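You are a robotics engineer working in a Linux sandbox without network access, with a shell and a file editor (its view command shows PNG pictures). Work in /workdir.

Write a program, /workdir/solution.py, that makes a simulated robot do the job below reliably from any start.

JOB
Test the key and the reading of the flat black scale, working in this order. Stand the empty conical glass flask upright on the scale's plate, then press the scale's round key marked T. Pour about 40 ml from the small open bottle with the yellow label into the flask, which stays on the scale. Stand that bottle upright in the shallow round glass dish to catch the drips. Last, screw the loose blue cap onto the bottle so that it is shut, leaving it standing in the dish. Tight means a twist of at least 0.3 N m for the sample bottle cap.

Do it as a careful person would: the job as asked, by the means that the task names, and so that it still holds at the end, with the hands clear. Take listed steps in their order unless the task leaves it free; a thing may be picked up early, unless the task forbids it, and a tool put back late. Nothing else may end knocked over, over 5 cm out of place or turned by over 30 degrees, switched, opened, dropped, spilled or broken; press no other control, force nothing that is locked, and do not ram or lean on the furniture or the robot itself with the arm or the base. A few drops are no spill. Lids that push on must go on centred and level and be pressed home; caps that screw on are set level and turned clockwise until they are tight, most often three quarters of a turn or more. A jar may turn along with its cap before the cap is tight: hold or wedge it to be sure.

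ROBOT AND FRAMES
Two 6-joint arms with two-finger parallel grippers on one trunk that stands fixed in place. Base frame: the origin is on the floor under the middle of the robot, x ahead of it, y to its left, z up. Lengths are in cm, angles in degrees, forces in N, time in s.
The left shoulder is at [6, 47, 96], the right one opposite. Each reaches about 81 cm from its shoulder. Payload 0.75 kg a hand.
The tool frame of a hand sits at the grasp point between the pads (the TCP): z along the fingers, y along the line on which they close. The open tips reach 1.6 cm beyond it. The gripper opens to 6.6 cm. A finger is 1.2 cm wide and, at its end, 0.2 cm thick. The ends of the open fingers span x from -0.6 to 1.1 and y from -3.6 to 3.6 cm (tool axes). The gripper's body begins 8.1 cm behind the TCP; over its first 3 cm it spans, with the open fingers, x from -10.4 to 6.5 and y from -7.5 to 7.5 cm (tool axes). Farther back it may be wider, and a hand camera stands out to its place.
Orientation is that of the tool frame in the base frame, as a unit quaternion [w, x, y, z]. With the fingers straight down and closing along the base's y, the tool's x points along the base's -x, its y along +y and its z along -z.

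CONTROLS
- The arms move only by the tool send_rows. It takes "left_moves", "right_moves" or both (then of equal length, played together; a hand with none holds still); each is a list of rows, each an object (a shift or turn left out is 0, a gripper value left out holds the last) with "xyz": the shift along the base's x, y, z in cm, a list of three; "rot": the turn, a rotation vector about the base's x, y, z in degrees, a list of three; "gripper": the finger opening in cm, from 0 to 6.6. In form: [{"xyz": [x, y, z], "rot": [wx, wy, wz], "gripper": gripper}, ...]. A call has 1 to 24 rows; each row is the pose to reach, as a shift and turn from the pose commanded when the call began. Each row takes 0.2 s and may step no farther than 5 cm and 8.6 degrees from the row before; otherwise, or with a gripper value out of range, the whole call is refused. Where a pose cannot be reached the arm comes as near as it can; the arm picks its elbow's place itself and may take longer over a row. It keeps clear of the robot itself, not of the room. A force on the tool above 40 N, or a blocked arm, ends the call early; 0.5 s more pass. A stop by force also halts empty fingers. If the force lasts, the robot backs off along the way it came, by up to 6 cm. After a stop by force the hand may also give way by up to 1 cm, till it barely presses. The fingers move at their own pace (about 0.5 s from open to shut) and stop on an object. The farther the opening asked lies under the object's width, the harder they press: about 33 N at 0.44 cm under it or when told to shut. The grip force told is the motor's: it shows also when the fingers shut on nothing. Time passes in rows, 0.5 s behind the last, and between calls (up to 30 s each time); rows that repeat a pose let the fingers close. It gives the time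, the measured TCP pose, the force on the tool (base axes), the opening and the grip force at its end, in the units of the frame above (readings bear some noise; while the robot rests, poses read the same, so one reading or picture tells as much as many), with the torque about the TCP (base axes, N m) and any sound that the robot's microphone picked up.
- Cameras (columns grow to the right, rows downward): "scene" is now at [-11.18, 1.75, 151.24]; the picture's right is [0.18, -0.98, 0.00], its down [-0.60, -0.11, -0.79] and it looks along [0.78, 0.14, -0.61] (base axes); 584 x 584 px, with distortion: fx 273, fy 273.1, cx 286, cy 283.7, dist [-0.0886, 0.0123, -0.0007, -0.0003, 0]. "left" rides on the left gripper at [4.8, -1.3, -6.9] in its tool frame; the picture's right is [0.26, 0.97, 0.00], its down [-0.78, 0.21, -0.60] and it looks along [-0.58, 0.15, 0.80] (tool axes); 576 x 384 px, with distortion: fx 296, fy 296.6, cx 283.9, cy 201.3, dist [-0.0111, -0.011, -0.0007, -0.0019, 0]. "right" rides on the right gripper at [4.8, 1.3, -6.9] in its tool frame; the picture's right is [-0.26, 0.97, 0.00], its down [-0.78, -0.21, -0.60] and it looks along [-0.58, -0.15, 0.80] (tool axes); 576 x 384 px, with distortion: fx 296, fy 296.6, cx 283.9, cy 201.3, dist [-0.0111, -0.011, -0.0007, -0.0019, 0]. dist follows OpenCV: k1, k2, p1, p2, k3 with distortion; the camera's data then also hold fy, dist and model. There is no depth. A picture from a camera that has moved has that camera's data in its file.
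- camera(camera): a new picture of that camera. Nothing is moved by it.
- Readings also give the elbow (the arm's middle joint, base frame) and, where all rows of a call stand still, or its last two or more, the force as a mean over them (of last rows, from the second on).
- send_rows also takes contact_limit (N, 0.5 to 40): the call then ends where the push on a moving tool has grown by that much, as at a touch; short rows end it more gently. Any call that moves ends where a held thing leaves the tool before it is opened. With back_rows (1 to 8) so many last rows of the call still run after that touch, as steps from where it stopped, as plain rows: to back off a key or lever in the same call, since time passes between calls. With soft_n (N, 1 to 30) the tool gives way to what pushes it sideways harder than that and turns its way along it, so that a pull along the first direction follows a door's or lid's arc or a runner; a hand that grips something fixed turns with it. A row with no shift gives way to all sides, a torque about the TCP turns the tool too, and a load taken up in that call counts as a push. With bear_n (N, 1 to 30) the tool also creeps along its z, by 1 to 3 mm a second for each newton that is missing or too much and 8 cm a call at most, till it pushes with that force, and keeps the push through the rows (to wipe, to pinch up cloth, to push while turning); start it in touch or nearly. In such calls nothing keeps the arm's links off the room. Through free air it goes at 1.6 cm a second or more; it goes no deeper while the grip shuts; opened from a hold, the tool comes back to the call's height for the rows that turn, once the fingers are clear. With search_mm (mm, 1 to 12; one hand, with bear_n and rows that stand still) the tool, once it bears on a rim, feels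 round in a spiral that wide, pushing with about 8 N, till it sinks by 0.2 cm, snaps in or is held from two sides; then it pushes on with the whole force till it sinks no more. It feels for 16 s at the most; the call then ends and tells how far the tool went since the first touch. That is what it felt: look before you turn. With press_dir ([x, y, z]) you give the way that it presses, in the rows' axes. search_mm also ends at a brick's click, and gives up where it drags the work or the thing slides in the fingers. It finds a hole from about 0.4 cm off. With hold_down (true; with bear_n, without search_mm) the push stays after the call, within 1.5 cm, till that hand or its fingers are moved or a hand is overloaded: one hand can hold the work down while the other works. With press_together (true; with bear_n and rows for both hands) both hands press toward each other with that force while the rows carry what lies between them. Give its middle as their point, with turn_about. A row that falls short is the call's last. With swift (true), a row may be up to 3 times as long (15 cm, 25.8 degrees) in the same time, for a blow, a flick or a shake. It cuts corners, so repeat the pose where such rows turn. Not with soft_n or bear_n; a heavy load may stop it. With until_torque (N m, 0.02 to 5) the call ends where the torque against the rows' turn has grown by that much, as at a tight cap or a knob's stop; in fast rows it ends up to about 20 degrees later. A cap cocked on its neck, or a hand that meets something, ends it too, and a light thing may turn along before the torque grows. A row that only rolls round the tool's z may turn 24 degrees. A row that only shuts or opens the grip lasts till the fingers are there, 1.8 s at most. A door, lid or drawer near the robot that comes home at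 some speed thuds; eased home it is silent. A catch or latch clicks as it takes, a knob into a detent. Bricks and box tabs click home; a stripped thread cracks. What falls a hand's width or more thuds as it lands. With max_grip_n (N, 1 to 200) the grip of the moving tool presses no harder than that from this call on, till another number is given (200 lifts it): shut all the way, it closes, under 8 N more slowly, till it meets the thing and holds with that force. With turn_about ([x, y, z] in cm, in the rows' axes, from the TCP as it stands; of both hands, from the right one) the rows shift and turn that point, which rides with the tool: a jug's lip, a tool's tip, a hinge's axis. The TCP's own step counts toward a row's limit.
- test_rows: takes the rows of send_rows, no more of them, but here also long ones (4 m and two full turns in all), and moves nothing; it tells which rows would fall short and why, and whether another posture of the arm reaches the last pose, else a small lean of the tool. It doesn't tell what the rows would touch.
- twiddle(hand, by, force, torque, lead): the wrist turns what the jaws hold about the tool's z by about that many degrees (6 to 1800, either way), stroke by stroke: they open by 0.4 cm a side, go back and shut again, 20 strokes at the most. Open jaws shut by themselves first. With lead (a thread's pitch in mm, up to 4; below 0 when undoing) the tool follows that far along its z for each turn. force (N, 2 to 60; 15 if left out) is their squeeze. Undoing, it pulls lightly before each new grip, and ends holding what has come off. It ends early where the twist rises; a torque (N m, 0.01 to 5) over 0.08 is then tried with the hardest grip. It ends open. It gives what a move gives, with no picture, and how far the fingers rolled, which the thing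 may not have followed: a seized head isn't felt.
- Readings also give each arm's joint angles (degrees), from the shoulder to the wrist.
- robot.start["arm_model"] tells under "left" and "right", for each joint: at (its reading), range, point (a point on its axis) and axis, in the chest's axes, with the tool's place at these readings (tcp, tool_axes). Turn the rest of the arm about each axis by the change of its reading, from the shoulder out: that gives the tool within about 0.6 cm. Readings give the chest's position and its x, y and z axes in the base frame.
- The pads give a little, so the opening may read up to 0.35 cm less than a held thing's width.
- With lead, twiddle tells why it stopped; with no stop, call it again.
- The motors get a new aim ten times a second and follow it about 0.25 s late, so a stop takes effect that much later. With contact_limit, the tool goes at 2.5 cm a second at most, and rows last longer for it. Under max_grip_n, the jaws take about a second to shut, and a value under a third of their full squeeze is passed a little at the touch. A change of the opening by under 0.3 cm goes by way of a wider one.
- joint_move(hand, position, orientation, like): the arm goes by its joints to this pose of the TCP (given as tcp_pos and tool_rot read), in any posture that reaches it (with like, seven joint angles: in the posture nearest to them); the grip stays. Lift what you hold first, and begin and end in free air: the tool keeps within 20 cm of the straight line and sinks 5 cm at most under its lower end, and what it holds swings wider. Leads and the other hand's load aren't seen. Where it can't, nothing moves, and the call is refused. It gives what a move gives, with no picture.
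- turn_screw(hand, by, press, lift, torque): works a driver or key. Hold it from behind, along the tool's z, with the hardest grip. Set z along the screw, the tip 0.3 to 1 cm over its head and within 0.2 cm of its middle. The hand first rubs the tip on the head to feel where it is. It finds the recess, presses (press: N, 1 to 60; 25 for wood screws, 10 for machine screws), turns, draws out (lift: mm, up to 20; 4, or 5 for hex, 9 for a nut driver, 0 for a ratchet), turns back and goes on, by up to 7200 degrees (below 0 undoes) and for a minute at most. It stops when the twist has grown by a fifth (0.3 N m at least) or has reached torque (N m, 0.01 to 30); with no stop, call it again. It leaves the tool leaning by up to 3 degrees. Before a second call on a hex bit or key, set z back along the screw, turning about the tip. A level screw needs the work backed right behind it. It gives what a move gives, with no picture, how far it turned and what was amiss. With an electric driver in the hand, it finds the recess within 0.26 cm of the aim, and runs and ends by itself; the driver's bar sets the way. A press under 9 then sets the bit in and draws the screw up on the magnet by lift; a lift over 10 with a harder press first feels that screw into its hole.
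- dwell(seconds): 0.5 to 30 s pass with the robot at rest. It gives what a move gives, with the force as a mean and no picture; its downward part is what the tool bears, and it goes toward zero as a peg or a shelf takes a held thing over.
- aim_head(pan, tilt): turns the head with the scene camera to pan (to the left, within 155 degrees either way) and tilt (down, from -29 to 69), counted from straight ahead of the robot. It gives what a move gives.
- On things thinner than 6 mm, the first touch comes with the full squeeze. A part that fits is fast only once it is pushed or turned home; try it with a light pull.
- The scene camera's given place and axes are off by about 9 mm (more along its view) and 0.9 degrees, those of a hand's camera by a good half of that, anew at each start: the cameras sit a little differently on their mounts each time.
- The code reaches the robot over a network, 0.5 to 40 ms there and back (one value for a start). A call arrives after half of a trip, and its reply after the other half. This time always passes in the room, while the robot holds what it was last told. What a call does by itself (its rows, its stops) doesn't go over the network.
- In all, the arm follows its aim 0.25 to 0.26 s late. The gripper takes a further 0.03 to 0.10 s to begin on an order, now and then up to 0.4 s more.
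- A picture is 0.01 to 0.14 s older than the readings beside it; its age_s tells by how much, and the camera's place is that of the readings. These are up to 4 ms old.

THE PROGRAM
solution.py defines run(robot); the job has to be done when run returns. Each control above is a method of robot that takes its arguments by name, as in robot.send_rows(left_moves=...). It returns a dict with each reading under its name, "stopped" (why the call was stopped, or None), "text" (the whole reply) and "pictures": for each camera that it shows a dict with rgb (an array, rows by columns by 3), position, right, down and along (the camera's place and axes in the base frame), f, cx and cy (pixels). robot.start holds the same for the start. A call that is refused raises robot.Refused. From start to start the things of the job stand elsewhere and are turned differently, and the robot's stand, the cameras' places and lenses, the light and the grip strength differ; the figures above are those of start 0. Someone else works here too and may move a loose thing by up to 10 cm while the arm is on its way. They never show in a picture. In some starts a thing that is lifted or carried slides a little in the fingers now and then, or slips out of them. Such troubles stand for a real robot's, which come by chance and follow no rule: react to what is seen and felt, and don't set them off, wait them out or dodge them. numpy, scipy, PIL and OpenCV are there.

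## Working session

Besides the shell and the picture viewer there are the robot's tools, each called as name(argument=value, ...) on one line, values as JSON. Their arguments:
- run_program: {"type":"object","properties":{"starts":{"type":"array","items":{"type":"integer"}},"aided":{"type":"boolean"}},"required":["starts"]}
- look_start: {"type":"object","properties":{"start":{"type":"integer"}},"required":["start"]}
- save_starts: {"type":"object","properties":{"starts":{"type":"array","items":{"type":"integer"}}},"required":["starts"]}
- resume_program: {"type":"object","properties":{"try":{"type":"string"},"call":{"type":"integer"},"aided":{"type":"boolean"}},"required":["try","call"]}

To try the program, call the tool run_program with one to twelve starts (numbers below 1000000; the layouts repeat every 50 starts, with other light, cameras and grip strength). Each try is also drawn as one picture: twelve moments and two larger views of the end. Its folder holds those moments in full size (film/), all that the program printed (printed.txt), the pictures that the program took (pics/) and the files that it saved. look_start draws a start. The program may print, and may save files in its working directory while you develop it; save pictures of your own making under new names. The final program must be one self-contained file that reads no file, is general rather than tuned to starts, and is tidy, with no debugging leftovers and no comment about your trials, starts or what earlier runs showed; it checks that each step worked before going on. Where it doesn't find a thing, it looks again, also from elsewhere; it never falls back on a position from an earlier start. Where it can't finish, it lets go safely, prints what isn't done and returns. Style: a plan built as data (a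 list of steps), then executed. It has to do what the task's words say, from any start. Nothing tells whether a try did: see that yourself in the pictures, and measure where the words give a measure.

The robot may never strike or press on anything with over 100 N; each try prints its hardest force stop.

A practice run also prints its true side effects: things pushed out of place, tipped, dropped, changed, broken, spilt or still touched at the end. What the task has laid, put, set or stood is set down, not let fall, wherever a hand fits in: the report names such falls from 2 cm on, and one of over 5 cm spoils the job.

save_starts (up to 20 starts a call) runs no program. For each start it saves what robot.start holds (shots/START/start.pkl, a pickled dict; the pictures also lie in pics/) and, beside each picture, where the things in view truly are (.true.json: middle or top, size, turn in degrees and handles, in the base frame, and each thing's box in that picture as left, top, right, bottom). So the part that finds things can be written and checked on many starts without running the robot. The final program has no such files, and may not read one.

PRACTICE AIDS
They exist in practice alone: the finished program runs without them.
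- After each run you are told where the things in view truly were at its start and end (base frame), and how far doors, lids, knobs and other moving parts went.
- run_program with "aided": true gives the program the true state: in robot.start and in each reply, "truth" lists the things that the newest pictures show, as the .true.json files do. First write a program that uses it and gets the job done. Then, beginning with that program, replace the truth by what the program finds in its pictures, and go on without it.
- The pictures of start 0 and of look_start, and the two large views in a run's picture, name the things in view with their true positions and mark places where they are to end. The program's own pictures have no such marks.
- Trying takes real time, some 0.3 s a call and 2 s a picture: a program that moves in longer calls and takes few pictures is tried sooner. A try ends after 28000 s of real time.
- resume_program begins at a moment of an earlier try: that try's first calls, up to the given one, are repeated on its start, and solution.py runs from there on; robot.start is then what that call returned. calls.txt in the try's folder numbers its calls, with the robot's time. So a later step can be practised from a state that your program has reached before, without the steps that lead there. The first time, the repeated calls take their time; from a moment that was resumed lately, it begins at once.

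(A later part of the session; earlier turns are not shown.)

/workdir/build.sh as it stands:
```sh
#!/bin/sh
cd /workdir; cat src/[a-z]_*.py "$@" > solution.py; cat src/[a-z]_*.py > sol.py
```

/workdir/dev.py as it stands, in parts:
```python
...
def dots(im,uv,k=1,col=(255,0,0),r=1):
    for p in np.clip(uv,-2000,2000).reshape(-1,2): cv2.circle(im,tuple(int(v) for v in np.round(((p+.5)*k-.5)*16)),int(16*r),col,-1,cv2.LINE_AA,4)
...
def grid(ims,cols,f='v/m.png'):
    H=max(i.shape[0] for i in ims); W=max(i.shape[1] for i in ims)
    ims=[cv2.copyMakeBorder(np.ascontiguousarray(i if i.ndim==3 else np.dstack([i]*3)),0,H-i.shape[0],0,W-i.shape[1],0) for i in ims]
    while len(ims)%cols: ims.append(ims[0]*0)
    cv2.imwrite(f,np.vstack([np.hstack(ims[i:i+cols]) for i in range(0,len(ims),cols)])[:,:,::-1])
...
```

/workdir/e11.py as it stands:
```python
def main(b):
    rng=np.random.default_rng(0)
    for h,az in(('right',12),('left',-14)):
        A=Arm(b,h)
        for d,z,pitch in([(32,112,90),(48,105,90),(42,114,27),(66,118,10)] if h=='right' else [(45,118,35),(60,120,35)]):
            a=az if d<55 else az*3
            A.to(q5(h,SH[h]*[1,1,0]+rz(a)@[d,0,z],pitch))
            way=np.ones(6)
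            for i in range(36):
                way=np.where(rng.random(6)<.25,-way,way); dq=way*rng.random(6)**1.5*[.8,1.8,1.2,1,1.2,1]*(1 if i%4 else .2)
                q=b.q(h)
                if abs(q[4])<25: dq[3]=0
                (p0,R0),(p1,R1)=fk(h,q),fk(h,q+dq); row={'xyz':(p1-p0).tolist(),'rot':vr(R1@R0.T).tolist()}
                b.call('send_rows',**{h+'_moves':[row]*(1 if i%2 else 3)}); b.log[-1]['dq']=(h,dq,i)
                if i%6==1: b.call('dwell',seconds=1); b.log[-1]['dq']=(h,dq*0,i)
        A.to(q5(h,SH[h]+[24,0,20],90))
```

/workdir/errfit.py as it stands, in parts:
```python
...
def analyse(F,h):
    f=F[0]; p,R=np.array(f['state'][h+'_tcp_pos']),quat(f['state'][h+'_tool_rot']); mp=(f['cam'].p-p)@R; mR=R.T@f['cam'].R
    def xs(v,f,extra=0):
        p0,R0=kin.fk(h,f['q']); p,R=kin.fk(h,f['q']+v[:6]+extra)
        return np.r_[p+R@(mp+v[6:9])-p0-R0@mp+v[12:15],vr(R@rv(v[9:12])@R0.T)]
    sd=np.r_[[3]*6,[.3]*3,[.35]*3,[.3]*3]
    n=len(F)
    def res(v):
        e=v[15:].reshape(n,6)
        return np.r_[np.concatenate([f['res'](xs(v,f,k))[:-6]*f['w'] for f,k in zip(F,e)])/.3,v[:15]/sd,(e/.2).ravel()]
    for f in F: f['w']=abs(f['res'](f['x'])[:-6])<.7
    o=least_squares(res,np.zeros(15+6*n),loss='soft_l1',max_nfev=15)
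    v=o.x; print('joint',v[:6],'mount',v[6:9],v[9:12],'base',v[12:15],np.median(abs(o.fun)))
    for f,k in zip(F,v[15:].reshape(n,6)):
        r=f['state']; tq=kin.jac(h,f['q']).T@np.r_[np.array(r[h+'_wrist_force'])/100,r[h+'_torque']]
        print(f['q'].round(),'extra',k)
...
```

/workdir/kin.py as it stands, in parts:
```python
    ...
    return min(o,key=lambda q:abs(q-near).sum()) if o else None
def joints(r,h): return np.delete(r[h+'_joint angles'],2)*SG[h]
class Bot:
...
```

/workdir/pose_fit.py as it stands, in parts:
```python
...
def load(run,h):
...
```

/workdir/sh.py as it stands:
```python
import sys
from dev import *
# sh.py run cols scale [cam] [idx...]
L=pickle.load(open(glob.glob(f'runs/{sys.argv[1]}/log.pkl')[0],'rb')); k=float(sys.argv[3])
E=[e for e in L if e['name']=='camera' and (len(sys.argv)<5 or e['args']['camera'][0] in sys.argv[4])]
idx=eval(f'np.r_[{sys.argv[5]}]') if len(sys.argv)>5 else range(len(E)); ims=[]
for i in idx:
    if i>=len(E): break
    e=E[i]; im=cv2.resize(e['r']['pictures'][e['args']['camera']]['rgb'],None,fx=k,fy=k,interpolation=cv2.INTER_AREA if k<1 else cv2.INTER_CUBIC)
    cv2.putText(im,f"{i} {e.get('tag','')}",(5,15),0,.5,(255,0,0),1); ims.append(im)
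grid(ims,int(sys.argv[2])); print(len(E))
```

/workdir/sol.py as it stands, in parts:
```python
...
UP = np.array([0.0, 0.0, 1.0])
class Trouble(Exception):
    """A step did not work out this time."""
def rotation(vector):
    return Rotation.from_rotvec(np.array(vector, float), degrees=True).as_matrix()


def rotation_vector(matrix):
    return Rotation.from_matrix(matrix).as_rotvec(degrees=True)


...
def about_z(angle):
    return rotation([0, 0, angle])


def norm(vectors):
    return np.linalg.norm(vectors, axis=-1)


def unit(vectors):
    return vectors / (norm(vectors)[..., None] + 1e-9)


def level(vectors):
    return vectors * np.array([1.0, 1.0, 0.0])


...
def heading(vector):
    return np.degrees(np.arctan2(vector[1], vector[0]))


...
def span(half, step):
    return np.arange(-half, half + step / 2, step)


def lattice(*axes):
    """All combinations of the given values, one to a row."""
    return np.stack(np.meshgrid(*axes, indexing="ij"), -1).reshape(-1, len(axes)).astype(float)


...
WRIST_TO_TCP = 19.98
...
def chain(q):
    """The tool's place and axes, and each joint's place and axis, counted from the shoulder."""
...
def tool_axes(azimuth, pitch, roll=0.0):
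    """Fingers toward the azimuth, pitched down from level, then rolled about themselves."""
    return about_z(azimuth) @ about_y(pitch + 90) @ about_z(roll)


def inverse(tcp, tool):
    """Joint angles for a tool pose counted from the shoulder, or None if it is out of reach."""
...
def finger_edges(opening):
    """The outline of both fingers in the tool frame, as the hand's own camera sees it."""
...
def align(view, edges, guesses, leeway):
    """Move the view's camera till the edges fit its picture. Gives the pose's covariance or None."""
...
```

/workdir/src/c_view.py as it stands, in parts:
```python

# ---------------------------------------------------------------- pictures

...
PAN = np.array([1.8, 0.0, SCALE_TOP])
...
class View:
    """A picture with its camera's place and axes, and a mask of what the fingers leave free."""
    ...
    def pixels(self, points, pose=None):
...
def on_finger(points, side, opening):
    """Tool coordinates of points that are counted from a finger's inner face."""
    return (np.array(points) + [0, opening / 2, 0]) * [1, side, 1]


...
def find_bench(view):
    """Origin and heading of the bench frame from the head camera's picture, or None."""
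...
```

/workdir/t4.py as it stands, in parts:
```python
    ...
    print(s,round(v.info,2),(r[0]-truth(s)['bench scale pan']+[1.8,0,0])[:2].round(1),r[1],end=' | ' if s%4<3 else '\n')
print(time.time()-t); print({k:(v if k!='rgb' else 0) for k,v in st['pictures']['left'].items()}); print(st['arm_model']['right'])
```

```bash
cd /workdir && cat > src/e_arm.py <<'EOF'

# ---------------------------------------------------------------- arms

OPEN = 6.6
SOFTNESS = np.array([0.25, 0.39, 0.21, 0.8, 0.8, 1.5])  # degrees that a joint trails per N m
# How far off an arm's figures may be: shoulder's place, joint readings, camera's place and turn.
MODEL_LEEWAY = np.repeat([3, 0.5, 2, 0.5, 2, 0.5, 0.5], [2, 1, 1, 2, 3, 3, 3])
POSE_SCATTER = np.repeat([0.07, 0.15], 3)
SIGHT_LINE = unit(np.array([-0.38, -0.13, 0.92]))  # passes between the right hand's open fingers


class Link:
    """The robot together with its latest readings."""

    def __init__(self, robot):
        self.robot = robot
        self.readings = robot.start

    def call(self, control, **arguments):
        try:
            reply = getattr(self.robot, control)(**arguments)
        except self.robot.Refused as refusal:
            raise Trouble(f"{control} was refused: {refusal}") from refusal
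        if "clock" in reply:
            self.readings = reply
        return reply

    def view(self, camera):
        return View(self.call("camera", camera=camera)["pictures"][camera])


class Arm:
    """One arm with its camera, in the bench frame. A posture is six joint angles as they are read."""

    def __init__(self, link, hand, origin, yaw):
        self.link, self.hand = link, hand
        self.load = 0.0
        tcp, tool = self.read_pose()
        view = View(link.robot.start["pictures"][hand])
        self.mount = (view.place - tcp) @ tool, tool.T @ view.axes
        shoulder = link.robot.start["arm_model"][hand]["point"][1]
        self.shoulder = np.add(shoulder, link.readings["chest position"])
        self.nominal = np.r_[(self.shoulder - origin) @ about_z(yaw), -yaw, np.zeros(11)]
        self.model = self.nominal.copy()
        self.sightings = []

    def read(self, name):
        return np.array(self.link.readings[f"{self.hand}_{name}"])

    def read_pose(self):
        return self.read("tcp_pos"), Rotation.from_quat(np.roll(self.read("tool_rot"), -1)).as_matrix()

    def joints(self):
        """The present posture, sharpened by the finer reading of the TCP."""
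        signs = [-1, 1, 1, -1, 1, -1] if self.hand == "left" else 1
        q = np.delete(self.read("joint angles"), 2) * signs
        tcp, _, pivots, axes = chain(q)
        miss = self.read("tcp_pos") - self.shoulder - tcp
        return q + np.degrees(miss @ np.linalg.pinv(np.cross(axes, tcp - pivots), 0.08))

    def pose(self, q=None, model=None):
        model = self.model if model is None else model
        tcp, tool = chain((self.joints() if q is None else q) + model[3:9])[:2]
        return model[:3] + tcp, tool

    def camera_on(self, tcp, tool, model):
        return tcp + tool @ (self.mount[0] + model[9:12]), tool @ rotation(model[12:]) @ self.mount[1]

    def outward(self, point):
        return unit(level(point - self.model[:3]))

    def solve(self, tcp, tool):
        q = inverse(tcp - self.model[:3], tool)
        if q is None:
            raise Trouble(f"a place is out of the {self.hand} arm's reach")
        return q - self.model[3:9]

    def posture(self, point, pitch, roll=0.0, offset=(0, 0, 0), stretch=None):
        """The posture with an untwisted forearm that brings the tool's offset to the point.

        With a stretch, the hand stays short of the point rather than take the wrist farther than
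        that from the shoulder.
        """
        tcp = point
        for _ in range(12):
            tool = tool_axes(heading(self.outward(tcp)), pitch, roll)
            aside = (tool @ offset) @ np.cross(UP, self.outward(tcp))
            tcp = point - aside * np.cross(UP, self.outward(tcp))
        outward, tcp = self.outward(tcp), point - tool @ offset
        if stretch:
            wrist = tcp - WRIST_TO_TCP * tool[:, 2] - self.model[:3]
            far = wrist @ outward
            tcp = tcp + outward * (np.clip(far, 16, np.sqrt(stretch**2 - wrist[2] ** 2)) - far)
        return self.solve(tcp, tool)

    def friction(self, q):
        """The torques that the motors read while each joint creeps forward, and while it creeps back."""
        tcp, _, pivots, axes = chain(q)
        far = norm(level(pivots[3]))
        weight = np.cross(axes, tcp - pivots) @ (-self.load * UP) / 100
        return (weight - [0.5, 1.3 + 0.025 * far, 1.8, 0.1, 0.37, 0.07],
                weight + [0.5, 1.0 + 0.07 * far, 2.2, 0.1, 0.37, 0.07])

    def torques(self):
        _, _, pivots, axes = chain(self.joints())
        force = self.link.readings.get(f"{self.hand}_mean force", self.read("wrist_force"))
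        return np.r_[np.cross(axes[:3], pivots[3] - pivots[:3]) @ force / 100, axes[3:] @ self.read("torque")]

    @staticmethod
    def aim(q, torques):
        """The command under which the soft joints stand at q while the motors read these torques."""
        sag = norm(level(chain(q)[0])) * np.array([0, 0.016, 0.008, 0, 0, 0])
        return q - sag - SOFTNESS * torques

    def send(self, rows, **options):
        return self.link.call("send_rows", **{f"{self.hand}_moves": rows}, **options)

    def glide(self, goal, speed=1.0, **options):
        """One call that eases the joints to a posture, leading each of them by its friction."""
        start = self.joints()
        way = goal - start
        aims = [self.aim(start, self.torques())]
        count = int(effort(start, goal) / speed + 1.6)
        for share in 0.5 - 0.5 * np.cos(np.linspace(0, np.pi, count + 1)[1:]):
            q = start + share * way
            forward, back = self.friction(q)
            aim = self.aim(q, np.select([way > 0.06, way < -0.06], [forward, back], (forward + back) / 2))
            aims += list(np.linspace(aims[-1], aim, int(effort(aims[-1], aim) / 2) + 2)[1:])
        poses = [chain(aim)[:2] for aim in aims + aims[-1:] * 2]
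        rows = [{"xyz": (tcp - poses[0][0]).tolist(), "rot": rotation_vector(tool @ poses[0][1].T).tolist()}
                for tcp, tool in poses[1:]]
        return self.send(rows, **options)

    def move(self, goal, speed=1.0, exact=False):
        """Go to a posture; if exact, take out what friction has left over."""
        start = self.joints()
        for q in np.linspace(start, goal, int(effort(start, goal) / speed / 17) + 2)[1:]:
            self.advance(q, speed)
        for _ in range(3 * exact):
            if norm(chain(self.joints())[0] - chain(goal)[0]) > 0.13:
                self.advance(goal, speed)

    def advance(self, goal, speed):
        """Near full stretch the joints' friction reads as a large force, so a stop there is no contact."""
        for _ in range(6):
            stretched = min(self.joints()[2], goal[2]) < 55
            stop = self.glide(goal, speed)["stopped"]
            if not stop:
                return
            if "force" not in stop or not stretched:
                break
        raise Trouble(f"the {self.hand} arm {stop}")

    def grip(self, opening):
        self.send([{"gripper": opening}, {}, {}])
        return float(self.read("opening"))

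    def look(self):
        view = self.link.view(self.hand)
        view.place, view.axes = self.camera_on(np.zeros(3), np.eye(3), self.model)
        hide_fingers(view, float(self.read("opening")))
        view.place, view.axes = self.camera_on(*self.pose(), self.model)
        return view

    def viewpoint(self, target, pitch, height, roll=0.0):
        """A posture with the TCP at that height from which the target shows between the fingers."""
        sight = SIGHT_LINE * [1, np.sign(self.mount[0][1]), 1]
        rise = tool_axes(0, pitch, roll)[2]
        distance = (target[2] - height - rise @ self.mount[0]) / (rise @ sight)
        return self.posture(target, pitch, roll, self.mount[0] + distance * sight, stretch=54)

    def learn(self, q, view, covariance):
        """Refit the arm's model with one more sighting: of the scale from q, or of the fingers."""
        scatter = POSE_SCATTER * ([0.4, 0.4, 0.4, 1, 1, 1] if q is None else 1)
        weight = np.linalg.inv(np.linalg.cholesky(covariance + np.diag(scatter**2)))
        self.sightings.append((q, view.place, view.axes, weight))

        def misfit(model):
            gaps = [(model - self.nominal) / MODEL_LEEWAY]
            for q, seen_place, seen_axes, weight in self.sightings:
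                hand = (np.zeros(3), np.eye(3)) if q is None else self.pose(q, model)
                place, axes = self.camera_on(*hand, model)
                gaps.append(weight @ np.r_[place - seen_place, rotation_vector(axes @ seen_axes.T)])
            return np.concatenate(gaps)

        self.model = least_squares(misfit, self.model, loss="soft_l1", f_scale=2, ftol=1e-4).x


def effort(start, goal):
    """How many rows a move between two postures takes at the usual pace."""
    (tcp0, tool0), (tcp1, tool1) = chain(start)[:2], chain(goal)[:2]
    turn = max(norm(rotation_vector(tool1 @ tool0.T)), abs(goal - start)[[0, 1, 2, 4]].max(),
               abs(goal - start)[5] - abs(goal - start)[3])
    return max(norm(tcp1 - tcp0) / 2.2, turn / 4)

EOF
cat >> src/c_view.py <<'EOF'

FINGER_HULL = np.array([[-0.2, 0, 1.6], [0.7, 0, 1.6], [-0.2, 0.3, 1.6], [0.7, 0.3, 1.6],
                        [-3, 0, -6], [-3, 2.3, -6], [2.8, 0, -4.5], [2.8, 1.9, -4.5], [3, 3.5, -5.5]])


def hide_fingers(view, opening):
    """Mask the fingers in a view whose camera is placed in the tool frame."""
    for side in (1, -1):
        corners = view.pixels(on_finger(FINGER_HULL, side, opening)).astype(np.int32)
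        cv2.fillConvexPoly(view.free, cv2.convexHull(corners), 0)
    view.free = cv2.erode(view.free, np.ones((9, 9)))

EOF
cat > devtail.py <<'EOF'

# ---- DEV HARNESS
import pickle, traceback, inspect
np.set_printoptions(precision=2,suppress=True,linewidth=200)
LOG=[]; TH={}; ARMS={}
_call=Link.call
def _logged(self,control,**k):
    r=_call(self,control,**k)
    for t in r.get('truth',[]): TH[t['name']]=t
    tag='/'.join(f.name for f in traceback.extract_stack()[:-1] if f.filename.endswith('solution.py') and f.name not in('run','_run','main','view','look','send','glide','advance','call','attempt'))
    LOG.append(dict(name=control,args=k,r=r,state=self.readings,tag=tag,models={h:a.model.copy() for h,a in ARMS.items()}))
    if r['stopped']: print('STOPPED',len(LOG),tag,r['stopped'][:110])
    for a in r:
        if 'reach' in a or 'short' in a or "can't" in a: print('EXTRA',len(LOG),tag,a[:30],str(r[a])[:120])
    if 'heard' in r: print('HEARD',len(LOG),tag,r['heard'])
    return r
Link.call=_logged
_init=Arm.__init__
def _arm(self,*a): _init(self,*a); ARMS[self.hand]=self
Arm.__init__=_arm
F_,B_,D_,C_='conical flask','sample bottle','glass dish','sample bottle cap'
def T(n): return np.array(TH[n]['centre'])-TH['bench scale pan']['top']+PAN
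_run=globals().get('run')
def run(robot):
    for t in robot.start.get('truth',[]): TH[t['name']]=t
    try: globals().get('main',_run)(robot)
    finally: pickle.dump(robot.start,open('start.pkl','wb')); pickle.dump(LOG,open('log.pkl','wb'))
EOF
cat > e12.py <<'EOF'
def main(robot):
    link=Link(robot); bench=find_bench(View(robot.start['pictures']['scene']))
    for h,s in(('right',1),('left',-1)):
        a=Arm(link,h,*bench); home=a.joints()
        for y in(-32,-20):
            a.move(a.viewpoint(np.array([-7,s*y,0.]),85,22)); a.look()
        for pitch,height,roll in((85,21,0),(75,21,80),(75,21,-80),(55,22,-60),(15,25,-150),(58,21,0)):
            a.move(a.viewpoint(np.array([-5,0,1.8]),pitch,height,s*roll)); a.look()
        a.move(home)
EOF
./build.sh devtail.py e12.py; cat > t5.py <<'EOF'
from dev import *
import sol
class R: pass
for s in (37,1,21,26):
    r=R(); r.start=pickle.load(open(f'shots/{s}/start.pkl','rb')); link=sol.Link(r); bench=sol.find_bench(sol.View(r.start['pictures']['scene']))
    for h,k in(('right',1),('left',-1)):
        a=sol.Arm(link,h,*bench); o=[]
        for y in(-32,-20): q=a.viewpoint(np.array([-7,k*y,0.]),85,22); o.append(a.pose(q)[0].round()[:2])
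        for pitch,height,roll in((85,21,0),(75,21,80),(75,21,-80),(55,22,-60),(15,25,-150),(58,21,0)):
            q=a.viewpoint(np.array([-5,0,1.8]),pitch,height,k*roll); o.append(np.r_[a.pose(q)[0][:2],q[3:5]].round())
        print(s,h,*o)
EOF
python3 t5.py
```

```text
37 right [-17. -34.] [-21. -28.] [-26. -21.   0.  98.] [-26. -17.   0.  87.] [-20. -22.   0.  87.] [-19. -22.   0.  60.] [-26. -33.   0.   9.] [-23. -16.   0.  63.]
37 left [-17.  31.] [-18.  22.] [-24.  12.   0.  98.] [-23.   8.   0.  87.] [-17.  15.   0.  87.] [-23.  19.   0.  58.] [-25.  25.   0.   9.] [-26.  13.   0.  61.]
1 right [-17. -31.] [-17. -22.] [-15.  -7.   0.  98.] [-15.  -2.   0.  87.] [ -8. -10.   0.  86.] [-21. -21.   0.  63.] [-13. -21.   0.   9.] [-24. -15.   0.  64.]
1 left [-16.  35.] [-16.  25.] [-21.  19.   0.  98.] [-21.  15.   0.  87.] [-14.  20.   0.  87.] [-16.  24.   0.  58.] [-18.  32.   0.   9.] [-21.  18.   0.  61.]
21 right [-17. -33.] [-16. -24.] [-12.  -6.   0.  98.] [-13.  -0.   0.  87.] [ -7. -11.   0.  84.] [-16. -22.   0.  65.] [ -7. -20.   0.   9.] [-21. -18.   0.  66.]
21 left [-16.  35.] [-15.  25.] [-16.  15.   0.  98.] [-17.  10.   0.  87.] [-9. 15.  0. 87.] [-15.  24.   0.  59.] [-12.  27.   0.   9.] [-20.  19.   0.  61.]
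26 right [-16. -37.] [-15. -26.] [-17. -19.   0.  98.] [-18. -14.   0.  87.] [-10. -18.   0.  87.] [-14. -25.   0.  59.] [-13. -30.   0.   9.] [-19. -20.   0.  61.]
26 left [-17.  31.] [-17.  23.] [-12.   5.   0.  97.] [-12.  -1.   0.  87.] [-8. 11.  0. 83.] [-18.  20.   0.  65.] [-9. 19.  0.  9.] [-23.  16.   0.  67.]
```

run_program(starts=[0,1,12,13,21,26,27,33,35,37], aided=true)

```text
start 0: the program ran to its end; ended at 100 s after 46 calls; force stops 0; side effects: none; picture: runs/020_start0/film.png
truly, at the start (base frame, cm): conical flask middle [46.0, 25.6, 97.2], turned 119.0 degrees; bench scale pan top [55.8, 5.0, 91.8], turned -90.0 degrees; sample bottle middle [49.7, -22.8, 94.7], turned 91.0 degrees; glass dish middle [38.6, -15.2, 90.7], turned -75.0 degrees; hood light switch middle [55.9, 50.0, 130.0], turned to 14.0 degrees (shut -14.0, open 14.0); fan switch middle [55.9, 50.0, 137.0], turned to 14.0 degrees (shut -14.0, open 14.0)
truly, at the end (base frame, cm): conical flask middle [51.7, 22.0, 97.2], turned 121.0 degrees; bench scale pan top [55.8, 5.0, 91.8], turned -90.0 degrees; bench scale tare button middle [45.4, -0.5, 91.9], slid to -0.0 (shut 0.0, open 0.2); sample bottle middle [49.7, -22.8, 94.7], turned 91.0 degrees; glass dish middle [38.6, -15.2, 90.7], turned -75.0 degrees; hood light switch middle [55.9, 50.0, 130.0], turned to 14.0 degrees (shut -14.0, open 14.0); fan switch middle [55.9, 50.0, 137.0], turned to 14.0 degrees (shut -14.0, open 14.0)
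truly, parts that move: hood light switch turns from -14 (shut) to 14 (open) degrees: 14 at the start, 14 to 14 on the way, 14 at the end; fan switch turns from -14 (shut) to 14 (open) degrees: 14 at the start, 14 to 14 on the way, 14 at the end; bench scale tare button slides from 0 (shut) to 2 (open) mm: -0 at the start, -0 to -0 on the way, -0 at the end

start 1: the program ran to its end; ended at 102 s after 47 calls; force stops 0; side effects: none; picture: runs/020_start1/film.png
truly, at the start (base frame, cm): conical flask middle [38.6, 15.3, 97.2], turned 138.0 degrees; bench scale pan top [50.8, -10.0, 91.8], turned -90.0 degrees; bench scale tare button middle [40.4, -15.5, 91.9], slid to -0.0 (shut 0.0, open 0.2); sample bottle middle [51.8, -33.6, 94.7], turned -120.0 degrees; glass dish middle [35.6, -26.6, 90.7], turned -119.0 degrees; hood light switch middle [50.9, 35.0, 130.0], turned to 14.0 degrees (shut -14.0, open 14.0); fan switch middle [50.9, 35.0, 137.0], turned to 14.0 degrees (shut -14.0, open 14.0); sample bottle cap middle [32.5, -15.0, 91.2], turned -90.0 degrees
truly, at the end (base frame, cm): conical flask middle [38.6, 15.3, 97.2], turned 138.0 degrees; bench scale pan top [50.8, -10.0, 91.8], turned -90.0 degrees; bench scale tare button middle [40.4, -15.5, 91.9], slid to -0.0 (shut 0.0, open 0.2); sample bottle middle [51.8, -33.6, 94.7], turned -120.0 degrees; glass dish middle [35.6, -26.6, 90.7], turned -119.0 degrees; hood light switch middle [50.9, 35.0, 130.0], turned to 14.0 degrees (shut -14.0, open 14.0); fan switch middle [50.9, 35.0, 137.0], turned to 14.0 degrees (shut -14.0, open 14.0); sample bottle cap middle [32.5, -15.0, 91.2], turned -90.0 degrees; memory module middle [67.9, -52.8, 91.9], turned -116.0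 degrees
truly, parts that move: bench scale tare button slides from 0 (shut) to 2 (open) mm: -0 at the start, -0 to -0 on the way, -0 at the end; hood light switch turns from -14 (shut) to 14 (open) degrees: 14 at the start, 14 to 14 on the way, 14 at the end; fan switch turns from -14 (shut) to 14 (open) degrees: 14 at the start, 14 to 14 on the way, 14 at the end

start 12: the program ran to its end; ended at 101 s after 46 calls; force stops 0; side effects: none; picture: runs/020_start12/film.png
truly, at the start (base frame, cm): conical flask middle [52.8, 19.2, 97.2], turned 51.0 degrees; bench scale pan top [60.8, 0.0, 91.8], turned -90.0 degrees; bench scale tare button middle [50.4, -5.5, 91.9], slid to -0.0 (shut 0.0, open 0.2); sample bottle middle [62.7, -29.6, 94.7], turned 51.0 degrees; glass dish middle [46.8, -27.6, 90.7], turned -65.0 degrees; hood light switch middle [60.9, 45.0, 130.0], turned to 14.0 degrees (shut -14.0, open 14.0); fan switch middle [60.9, 45.0, 137.0], turned to 14.0 degrees (shut -14.0, open 14.0)
truly, at the end (base frame, cm): conical flask middle [52.8, 19.2, 97.2], turned 51.0 degrees; bench scale pan top [60.8, 0.0, 91.8], turned -90.0 degrees; bench scale tare button middle [50.4, -5.5, 91.9], slid to -0.0 (shut 0.0, open 0.2); sample bottle middle [62.7, -29.6, 94.7], turned 51.0 degrees; glass dish middle [46.8, -27.6, 90.7], turned -65.0 degrees; hood light switch middle [60.9, 45.0, 130.0], turned to 14.0 degrees (shut -14.0, open 14.0); fan switch middle [60.9, 45.0, 137.0], turned to 14.0 degrees (shut -14.0, open 14.0)
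truly, parts that move: bench scale tare button slides from 0 (shut) to 2 (open) mm: -0 at the start, -0 to -0 on the way, -0 at the end; hood light switch turns from -14 (shut) to 14 (open) degrees: 14 at the start, 14 to 14 on the way, 14 at the end; fan switch turns from -14 (shut) to 14 (open) degrees: 14 at the start, 14 to 14 on the way, 14 at the end

start 13: the program ran to its end; ended at 101 s after 46 calls; force stops 0; side effects: none; picture: runs/020_start13/film.png
truly, at the start (base frame, cm): conical flask middle [43.2, 28.8, 97.2], turned 28.0 degrees; bench scale pan top [50.8, 0.0, 91.8], turned -90.0 degrees; sample bottle middle [50.2, -16.9, 94.7], turned 156.0 degrees; glass dish middle [44.5, -26.2, 90.7], turned -176.0 degrees; hood light switch middle [50.9, 45.0, 130.0], turned to 14.0 degrees (shut -14.0, open 14.0); fan switch middle [50.9, 45.0, 137.0], turned to 14.0 degrees (shut -14.0, open 14.0); memory module middle [68.8, -45.9, 93.3], turned -116.0 degrees; memory module middle [67.9, -42.8, 91.9], turned -116.0 degrees
truly, at the end (base frame, cm): conical flask middle [43.2, 28.8, 97.2], turned 28.0 degrees; bench scale pan top [50.8, 0.0, 91.8], turned -90.0 degrees; bench scale tare button middle [40.4, -5.5, 91.9], slid to -0.0 (shut 0.0, open 0.2); sample bottle middle [50.2, -16.9, 94.7], turned 156.0 degrees; glass dish middle [44.5, -26.2, 90.7], turned -176.0 degrees; hood light switch middle [50.9, 45.0, 130.0], turned to 14.0 degrees (shut -14.0, open 14.0); fan switch middle [50.9, 45.0, 137.0], turned to 14.0 degrees (shut -14.0, open 14.0)
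truly, parts that move: hood light switch turns from -14 (shut) to 14 (open) degrees: 14 at the start, 14 to 14 on the way, 14 at the end; fan switch turns from -14 (shut) to 14 (open) degrees: 14 at the start, 14 to 14 on the way, 14 at the end; bench scale tare button slides from 0 (shut) to 2 (open) mm: -0 at the start, -0 to -0 on the way, -0 at the end

start 21: the program ran to its end; ended at 103 s after 47 calls; force stops 0; side effects: none; picture: runs/020_start21/film.png
truly, at the start (base frame, cm): conical flask middle [38.7, 22.3, 97.2], turned 77.0 degrees; bench scale pan top [45.8, -5.0, 91.8], turned -90.0 degrees; sample bottle middle [50.7, -20.2, 94.7], turned 154.0 degrees; glass dish middle [29.2, -28.5, 90.7], turned 159.0 degrees; hood light switch middle [45.9, 40.0, 130.0], turned to 14.0 degrees (shut -14.0, open 14.0); fan switch middle [45.9, 40.0, 137.0], turned to 14.0 degrees (shut -14.0, open 14.0); memory module middle [62.9, -47.8, 91.9], turned -116.0 degrees; memory module middle [63.8, -50.9, 93.3], turned -116.0 degrees; memory module middle [63.5, -49.0, 91.9], turned -116.0 degrees; memory module middle [64.9, -51.3, 92.0], turned -116.0 degrees; white vent plug middle [70.0, -50.0, 101.4], turned -90.0 degrees; slotted board rack middle [64.4, -49.7, 91.5], turned -116.0 degrees; bluish PTFE tubing middle [71.9, -48.5, 105.7]; white vent plug middle [70.8, -55.2, 103.4], turned -90.0 degrees; memory module middle [66.9, -49.7, 91.9], turned -116.0 degrees; sample bottle cap middle [27.5, -10.0, 91.2], turned -90.0 degrees
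truly, at the end (base frame, cm): conical flask middle [38.7, 22.3, 97.2], turned 77.0 degrees; bench scale pan top [45.8, -5.0, 91.8], turned -90.0 degrees; bench scale tare button middle [35.4, -10.5, 91.9], slid to -0.0 (shut 0.0, open 0.2); sample bottle middle [50.7, -20.2, 94.7], turned 154.0 degrees; glass dish middle [29.2, -28.5, 90.7], turned 159.0 degrees; hood light switch middle [45.9, 40.0, 130.0], turned to 14.0 degrees (shut -14.0, open 14.0); fan switch middle [45.9, 40.0, 137.0], turned to 14.0 degrees (shut -14.0, open 14.0); memory module middle [62.9, -47.8, 91.9], turned -116.0 degrees; memory module middle [63.8, -50.9, 93.3], turned -116.0 degrees; memory module middle [63.5, -49.0, 91.9], turned -116.0 degrees; memory module middle [64.9, -51.3, 92.0], turned -116.0 degrees; white vent plug middle [70.0, -50.0, 101.4], turned -90.0 degrees; slotted board rack middle [64.4, -49.7, 91.5], turned -116.0 degrees; bluish PTFE tubing middle [71.9, -48.5, 105.7]; white vent plug middle [70.8, -55.2, 103.4], turned -90.0 degrees; memory module middle [66.9, -49.7, 91.9], turned -116.0 degrees
truly, parts that move: hood light switch turns from -14 (shut) to 14 (open) degrees: 14 at the start, 14 to 14 on the way, 14 at the end; fan switch turns from -14 (shut) to 14 (open) degrees: 14 at the start, 14 to 14 on the way, 14 at the end; bench scale tare button slides from 0 (shut) to 2 (open) mm: -0 at the start, -0 to -0 on the way, -0 at the end

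start 26: the program ran to its end; ended at 104 s after 47 calls; force stops 0; side effects: none; picture: runs/020_start26/film.png
truly, at the start (base frame, cm): conical flask middle [45.4, 34.2, 97.2], turned 61.0 degrees; bench scale pan top [45.8, 10.0, 91.8], turned -90.0 degrees; bench scale tare button middle [35.4, 4.5, 91.9], slid to -0.0 (shut 0.0, open 0.2); sample bottle middle [47.7, -14.2, 94.7], turned 43.0 degrees; glass dish middle [35.6, -5.1, 90.7], turned -169.0 degrees; hood light switch middle [45.9, 55.0, 130.0], turned to 14.0 degrees (shut -14.0, open 14.0); fan switch middle [45.9, 55.0, 137.0], turned to 14.0 degrees (shut -14.0, open 14.0); waste bottle cap middle [66.5, 31.5, 106.4], turned -90.0 degrees; memory module middle [63.8, -35.9, 93.3], turned -116.0 degrees; flow cell middle [66.8, -47.8, 94.3], turned -112.0 degrees; laptop memory module middle [58.6, -65.7, 90.5], turned 72.0 degrees; thin PTFE tubing middle [68.2, -52.7, 97.2]; memory module middle [60.1, -64.0, 90.2], turned -99.0 degrees; memory module middle [62.9, -32.8, 91.9], turned -116.0 degrees; white vent plug middle [70.8, -40.2, 103.4], turned -90.0 degrees; wash bottle middle [67.6, 42.5, 100.5], turned -30.0 degrees
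truly, at the end (base frame, cm): conical flask middle [45.4, 34.2, 97.2], turned 61.0 degrees; bench scale pan top [45.8, 10.0, 91.8], turned -90.0 degrees; bench scale tare button middle [35.4, 4.5, 91.9], slid to -0.0 (shut 0.0, open 0.2); sample bottle middle [47.7, -14.2, 94.7], turned 43.0 degrees; glass dish middle [35.6, -5.1, 90.7], turned -169.0 degrees; hood light switch middle [45.9, 55.0, 130.0], turned to 14.0 degrees (shut -14.0, open 14.0); fan switch middle [45.9, 55.0, 137.0], turned to 14.0 degrees (shut -14.0, open 14.0); waste bottle cap middle [66.5, 31.5, 106.4], turned -90.0 degrees; memory module middle [63.8, -35.9, 93.3], turned -116.0 degrees; flow cell middle [66.8, -47.8, 94.3], turned -112.0 degrees; laptop memory module middle [58.6, -65.7, 90.5], turned 72.0 degrees; thin PTFE tubing middle [68.2, -52.7, 97.2]; memory module middle [60.1, -64.0, 90.2], turned -99.0 degrees; wash bottle middle [67.6, 42.5, 100.5], turned -30.0 degrees; white vent plug middle [70.8, -40.2, 103.4], turned -90.0 degrees; memory module middle [62.9, -32.8, 91.9], turned -116.0 degrees
truly, parts that move: bench scale tare button slides from 0 (shut) to 2 (open) mm: -0 at the start, -0 to -0 on the way, -0 at the end; hood light switch turns from -14 (shut) to 14 (open) degrees: 14 at the start, 14 to 14 on the way, 14 at the end; fan switch turns from -14 (shut) to 14 (open) degrees: 14 at the start, 14 to 14 on the way, 14 at the end

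start 27: the program ran to its end; ended at 100 s after 46 calls; force stops 0; side effects: none; picture: runs/020_start27/film.png
truly, at the start (base frame, cm): conical flask middle [50.6, 30.8, 97.2], turned 176.0 degrees; bench scale pan top [55.8, 5.0, 91.8], turned -90.0 degrees; bench scale tare button middle [45.4, -0.5, 91.9], slid to -0.0 (shut 0.0, open 0.2); sample bottle middle [46.9, -9.7, 94.7], turned 68.0 degrees; glass dish middle [55.0, -21.3, 90.7], turned 161.0 degrees; hood light switch middle [55.9, 50.0, 130.0], turned to 14.0 degrees (shut -14.0, open 14.0); fan switch middle [55.9, 50.0, 137.0], turned to 14.0 degrees (shut -14.0, open 14.0)
truly, at the end (base frame, cm): conical flask middle [50.6, 30.8, 97.2], turned 176.0 degrees; bench scale pan top [55.8, 5.0, 91.8], turned -90.0 degrees; bench scale tare button middle [45.4, -0.5, 91.9], slid to -0.0 (shut 0.0, open 0.2); sample bottle middle [46.9, -9.7, 94.7], turned 68.0 degrees; glass dish middle [55.0, -21.3, 90.7], turned 161.0 degrees; hood light switch middle [55.9, 50.0, 130.0], turned to 14.0 degrees (shut -14.0, open 14.0); fan switch middle [55.9, 50.0, 137.0], turned to 14.0 degrees (shut -14.0, open 14.0)
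truly, parts that move: bench scale tare button slides from 0 (shut) to 2 (open) mm: -0 at the start, -0 to -0 on the way, -0 at the end; hood light switch turns from -14 (shut) to 14 (open) degrees: 14 at the start, 14 to 14 on the way, 14 at the end; fan switch turns from -14 (shut) to 14 (open) degrees: 14 at the start, 14 to 14 on the way, 14 at the end

start 33: the program ran to its end; ended at 102 s after 47 calls; force stops 0; side effects: none; picture: runs/020_start33/film.png
truly, at the start (base frame, cm): conical flask middle [48.5, 29.2, 97.2], turned 63.0 degrees; bench scale pan top [45.8, 10.0, 91.8], turned -90.0 degrees; bench scale tare button middle [35.4, 4.5, 91.9], slid to -0.0 (shut 0.0, open 0.2); sample bottle middle [34.7, -3.8, 94.7], turned -74.0 degrees; glass dish middle [37.9, -13.7, 90.7], turned 21.0 degrees; hood light switch middle [45.9, 55.0, 130.0], turned to 14.0 degrees (shut -14.0, open 14.0); fan switch middle [45.9, 55.0, 137.0], turned to 14.0 degrees (shut -14.0, open 14.0); waste bottle cap middle [66.5, 31.5, 106.4], turned -90.0 degrees; memory module middle [63.8, -35.9, 93.3], turned -116.0 degrees; flow cell middle [66.8, -47.8, 94.3], turned -112.0 degrees; laptop memory module middle [58.6, -65.7, 90.5], turned 72.0 degrees; thin PTFE tubing middle [68.2, -52.7, 97.2]; memory module middle [60.1, -64.0, 90.2], turned -99.0 degrees; memory module middle [62.9, -32.8, 91.9], turned -116.0 degrees; white vent plug middle [70.8, -40.2, 103.4], turned -90.0 degrees; memory module middle [63.5, -34.0, 91.9], turned -116.0 degrees
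truly, at the end (base frame, cm): conical flask middle [48.5, 29.2, 97.2], turned 63.0 degrees; bench scale pan top [45.8, 10.0, 91.8], turned -90.0 degrees; bench scale tare button middle [35.4, 4.5, 91.9], slid to -0.0 (shut 0.0, open 0.2); sample bottle middle [34.7, -3.8, 94.7], turned -74.0 degrees; glass dish middle [37.9, -13.7, 90.7], turned 21.0 degrees; hood light switch middle [45.9, 55.0, 130.0], turned to 14.0 degrees (shut -14.0, open 14.0); fan switch middle [45.9, 55.0, 137.0], turned to 14.0 degrees (shut -14.0, open 14.0); waste bottle cap middle [66.5, 31.5, 106.4], turned -90.0 degrees; memory module middle [63.8, -35.9, 93.3], turned -116.0 degrees; flow cell middle [66.8, -47.8, 94.3], turned -112.0 degrees; laptop memory module middle [58.6, -65.7, 90.5], turned 72.0 degrees; wash bottle middle [67.6, 42.5, 100.5], turned -30.0 degrees; thin PTFE tubing middle [68.2, -52.7, 97.2]; memory module middle [60.1, -64.0, 90.2], turned -99.0 degrees; waste bottle middle [66.5, 31.5, 98.6], turned -90.0 degrees; white vent plug middle [70.8, -40.2, 103.4], turned -90.0 degrees
truly, parts that move: bench scale tare button slides from 0 (shut) to 2 (open) mm: -0 at the start, -0 to -0 on the way, -0 at the end; hood light switch turns from -14 (shut) to 14 (open) degrees: 14 at the start, 14 to 14 on the way, 14 at the end; fan switch turns from -14 (shut) to 14 (open) degrees: 14 at the start, 14 to 14 on the way, 14 at the end

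start 35: the program ran to its end; ended at 101 s after 47 calls; force stops 0; side effects: none; picture: runs/020_start35/film.png
truly, at the start (base frame, cm): conical flask middle [42.4, 9.6, 97.2], turned 36.0 degrees; bench scale pan top [50.8, -10.0, 91.8], turned -90.0 degrees; bench scale tare button middle [40.4, -15.5, 91.9], slid to -0.0 (shut 0.0, open 0.2); sample bottle middle [55.0, -34.6, 94.7], turned 61.0 degrees; glass dish middle [41.9, -35.9, 90.7], turned -95.0 degrees; hood light switch middle [50.9, 35.0, 130.0], turned to 14.0 degrees (shut -14.0, open 14.0); fan switch middle [50.9, 35.0, 137.0], turned to 14.0 degrees (shut -14.0, open 14.0); sample bottle cap middle [32.5, -15.0, 91.2], turned -90.0 degrees
truly, at the end (base frame, cm): conical flask middle [42.4, 9.6, 97.2], turned 36.0 degrees; bench scale pan top [50.8, -10.0, 91.8], turned -90.0 degrees; bench scale tare button middle [40.4, -15.5, 91.9], slid to -0.0 (shut 0.0, open 0.2); sample bottle middle [55.0, -34.6, 94.7], turned 61.0 degrees; glass dish middle [41.9, -35.9, 90.7], turned -95.0 degrees; hood light switch middle [50.9, 35.0, 130.0], turned to 14.0 degrees (shut -14.0, open 14.0); fan switch middle [50.9, 35.0, 137.0], turned to 14.0 degrees (shut -14.0, open 14.0); sample bottle cap middle [32.5, -15.0, 91.2], turned -90.0 degrees; memory module middle [67.9, -52.8, 91.9], turned -116.0 degrees
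truly, parts that move: bench scale tare button slides from 0 (shut) to 2 (open) mm: -0 at the start, -0 to -0 on the way, -0 at the end; hood light switch turns from -14 (shut) to 14 (open) degrees: 14 at the start, 14 to 14 on the way, 14 at the end; fan switch turns from -14 (shut) to 14 (open) degrees: 14 at the start, 14 to 14 on the way, 14 at the end

start 37: the program ran to its end; ended at 102 s after 47 calls; force stops 0; side effects: none; picture: runs/020_start37/film.png
truly, at the start (base frame, cm): conical flask middle [62.3, 24.2, 97.2], turned -123.0 degrees; bench scale pan top [65.8, 5.0, 91.8], turned -90.0 degrees; sample bottle middle [67.9, -17.8, 94.7], turned -14.0 degrees; glass dish middle [52.1, -19.6, 90.7], turned -24.0 degrees; hood light switch middle [65.9, 50.0, 130.0], turned to 14.0 degrees (shut -14.0, open 14.0); fan switch middle [65.9, 50.0, 137.0], turned to 14.0 degrees (shut -14.0, open 14.0)
truly, at the end (base frame, cm): conical flask middle [62.3, 24.2, 97.2], turned -123.0 degrees; bench scale pan top [65.8, 5.0, 91.8], turned -90.0 degrees; bench scale tare button middle [55.4, -0.5, 91.9], slid to -0.0 (shut 0.0, open 0.2); sample bottle middle [67.9, -17.8, 94.7], turned -14.0 degrees; glass dish middle [52.1, -19.6, 90.7], turned -24.0 degrees; hood light switch middle [65.9, 50.0, 130.0], turned to 14.0 degrees (shut -14.0, open 14.0); fan switch middle [65.9, 50.0, 137.0], turned to 14.0 degrees (shut -14.0, open 14.0)
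truly, parts that move: hood light switch turns from -14 (shut) to 14 (open) degrees: 14 at the start, 14 to 14 on the way, 14 at the end; fan switch turns from -14 (shut) to 14 (open) degrees: 14 at the start, 14 to 14 on the way, 14 at the end; bench scale tare button slides from 0 (shut) to 2 (open) mm: -0 at the start, -0 to -0 on the way, -0 at the end
```

```bash
cd /workdir; python3 sh.py 020_start13 4 0.62
```

```text
16
```

View /workdir/v/m.png

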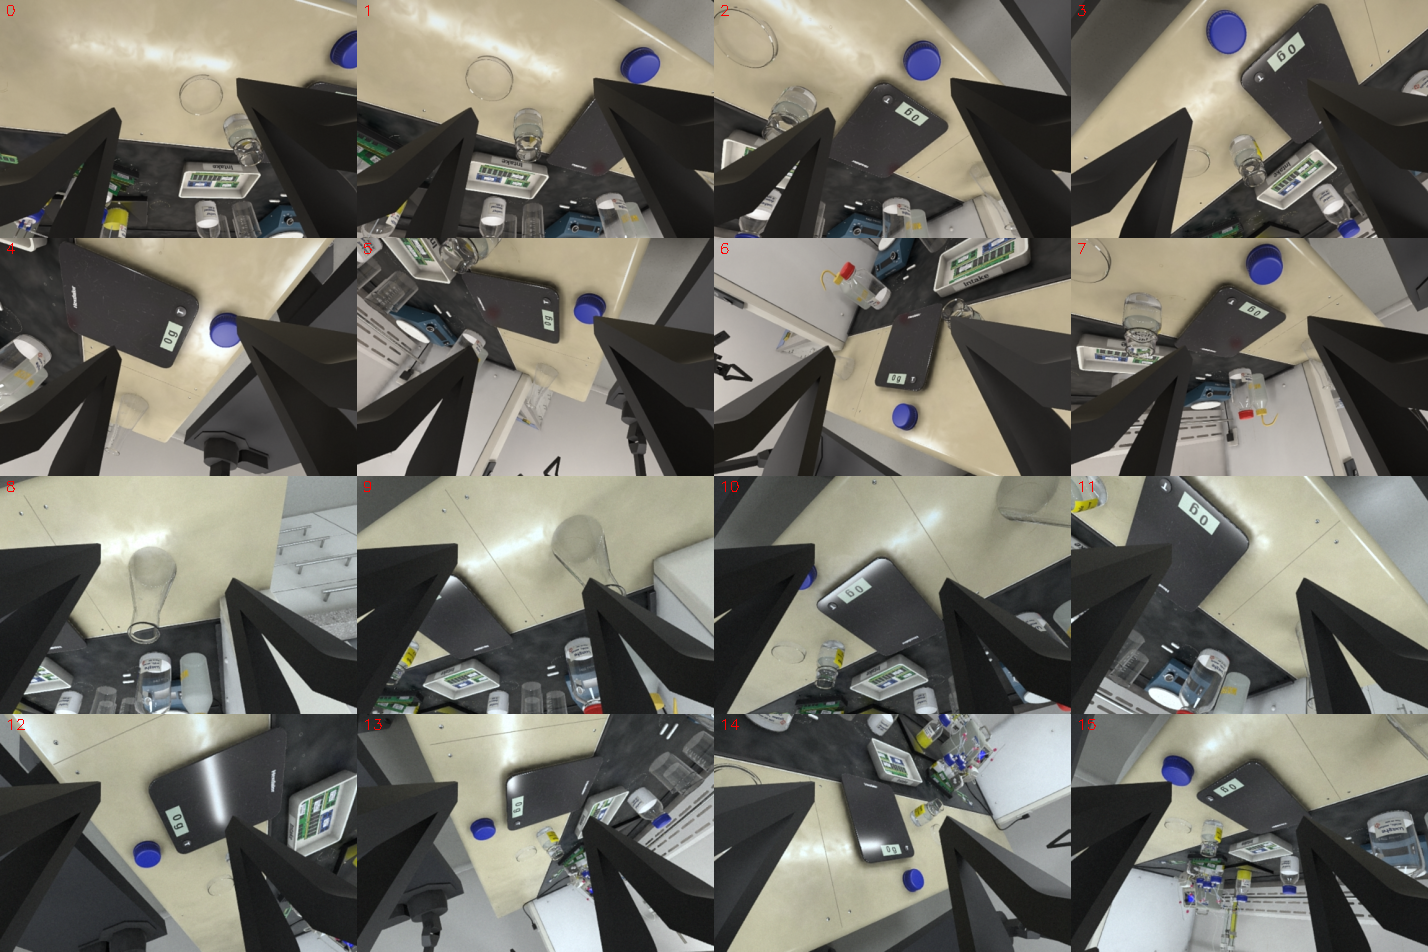

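```bash
cd /workdir && cat > rp.py <<'EOF'
"""replay helpers"""
from dev import *
import sol,time,sys,os
class Fake:
    class Refused(Exception): pass
    def camera(s,camera): return s.cur
class Run:
    def __init__(s,name):
        d=glob.glob(f'runs/{name}')[0]; s.name=name; s.log=pickle.load(open(d+'/log.pkl','rb')); s.rb=Fake(); s.rb.start=pickle.load(open(d+'/start.pkl','rb'))
        s.link=sol.Link(s.rb); s.bench=sol.find_bench(sol.View(s.rb.start['pictures']['scene']))
        s.arm={h:sol.Arm(s.link,h,*s.bench) for h in('left','right')}
        th={t['name']:t for t in s.rb.start.get('truth',[])}
        for i,e in enumerate(s.log):
            th=dict(th); th.update({t['name']:t for t in e['r'].get('truth',[])}); e['th']=th; e['i']=i
        if th: s.O=np.array(th['bench scale pan']['top'])-sol.PAN
    def shots(s,h,tag=''): return [e for e in s.log if e['name']=='camera' and e['args']['camera']==h and tag in e['tag']]
    def view(s,e,logged=False):
        s.link.readings=e['state']; s.rb.cur=e['r']; h=e['args']['camera']
        if logged: s.arm[h].model=e['models'][h]
        return s.arm[h].look()
    def T(s,e,n): return np.array(e['th'][n]['centre'])-s.O
F_,B_,D_,C_='conical flask','sample bottle','glass dish','sample bottle cap'
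def runs(p): return sorted((os.path.basename(d) for d in glob.glob(f'runs/{p}')),key=lambda n:(n[:3],int(n.split('start')[1])))
EOF
cat > t6.py <<'EOF'
from rp import *
V=[]
for n in runs('020_*'):
    r=Run(n)
    for h in('right','left'):
        vs=[r.view(e) for e in r.shots(h)]; v=vs[0]; v.grey=np.sort([w.grey for w in vs],0)[-3:].mean(0); v.free[:]=1; v.place,v.axes=r.arm[h].mount; v.h=h; v.rgb=None; V.append(v)
pickle.dump(V,open('v/fingers.pkl','wb'))
ims=[]
for v in V[:6]:
    g=np.c_[sol.lattice(*[sol.span(1.2,.2)]*3),np.zeros((13**3,3))]
    E=sol.finger_edges(6.6); c=sol.align(v,E,g,np.repeat([.5,.5],3)); print(v.info[:4])
    im=np.dstack([(255*(v.grey/255)**.6).astype(np.uint8)]*3); dots(im,v.pixels(E[0])); ims.append(im[60:])
grid(ims,2)
EOF
python3 t6.py
```

```text
(np.int64(58), np.int64(70), np.float64(0.0851364950070562), array([ 0.64, -0.11,  0.16, -0.63, -5.48, -1.02]))
(np.int64(59), np.int64(78), np.float64(0.21529109832168492), array([ 0.41,  2.32, -0.15,  9.98, -3.74,  5.78]))
(np.int64(58), np.int64(69), np.float64(0.0341150965785236), array([ 0.24, -0.31,  0.74, -1.36, -5.09, -0.8 ]))
(np.int64(59), np.int64(71), np.float64(0.029511721318843526), array([ 0.79,  0.03,  0.77,  1.09, -3.99,  0.8 ]))
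(np.int64(46), np.int64(63), np.float64(0.2039727207568378), array([-0.41,  2.3 ,  0.55,  9.7 , -0.78,  6.82]))
(np.int64(58), np.int64(78), np.float64(0.14806840686381992), array([ 0.67,  1.85, -0.02,  9.37, -3.03,  5.74]))
```

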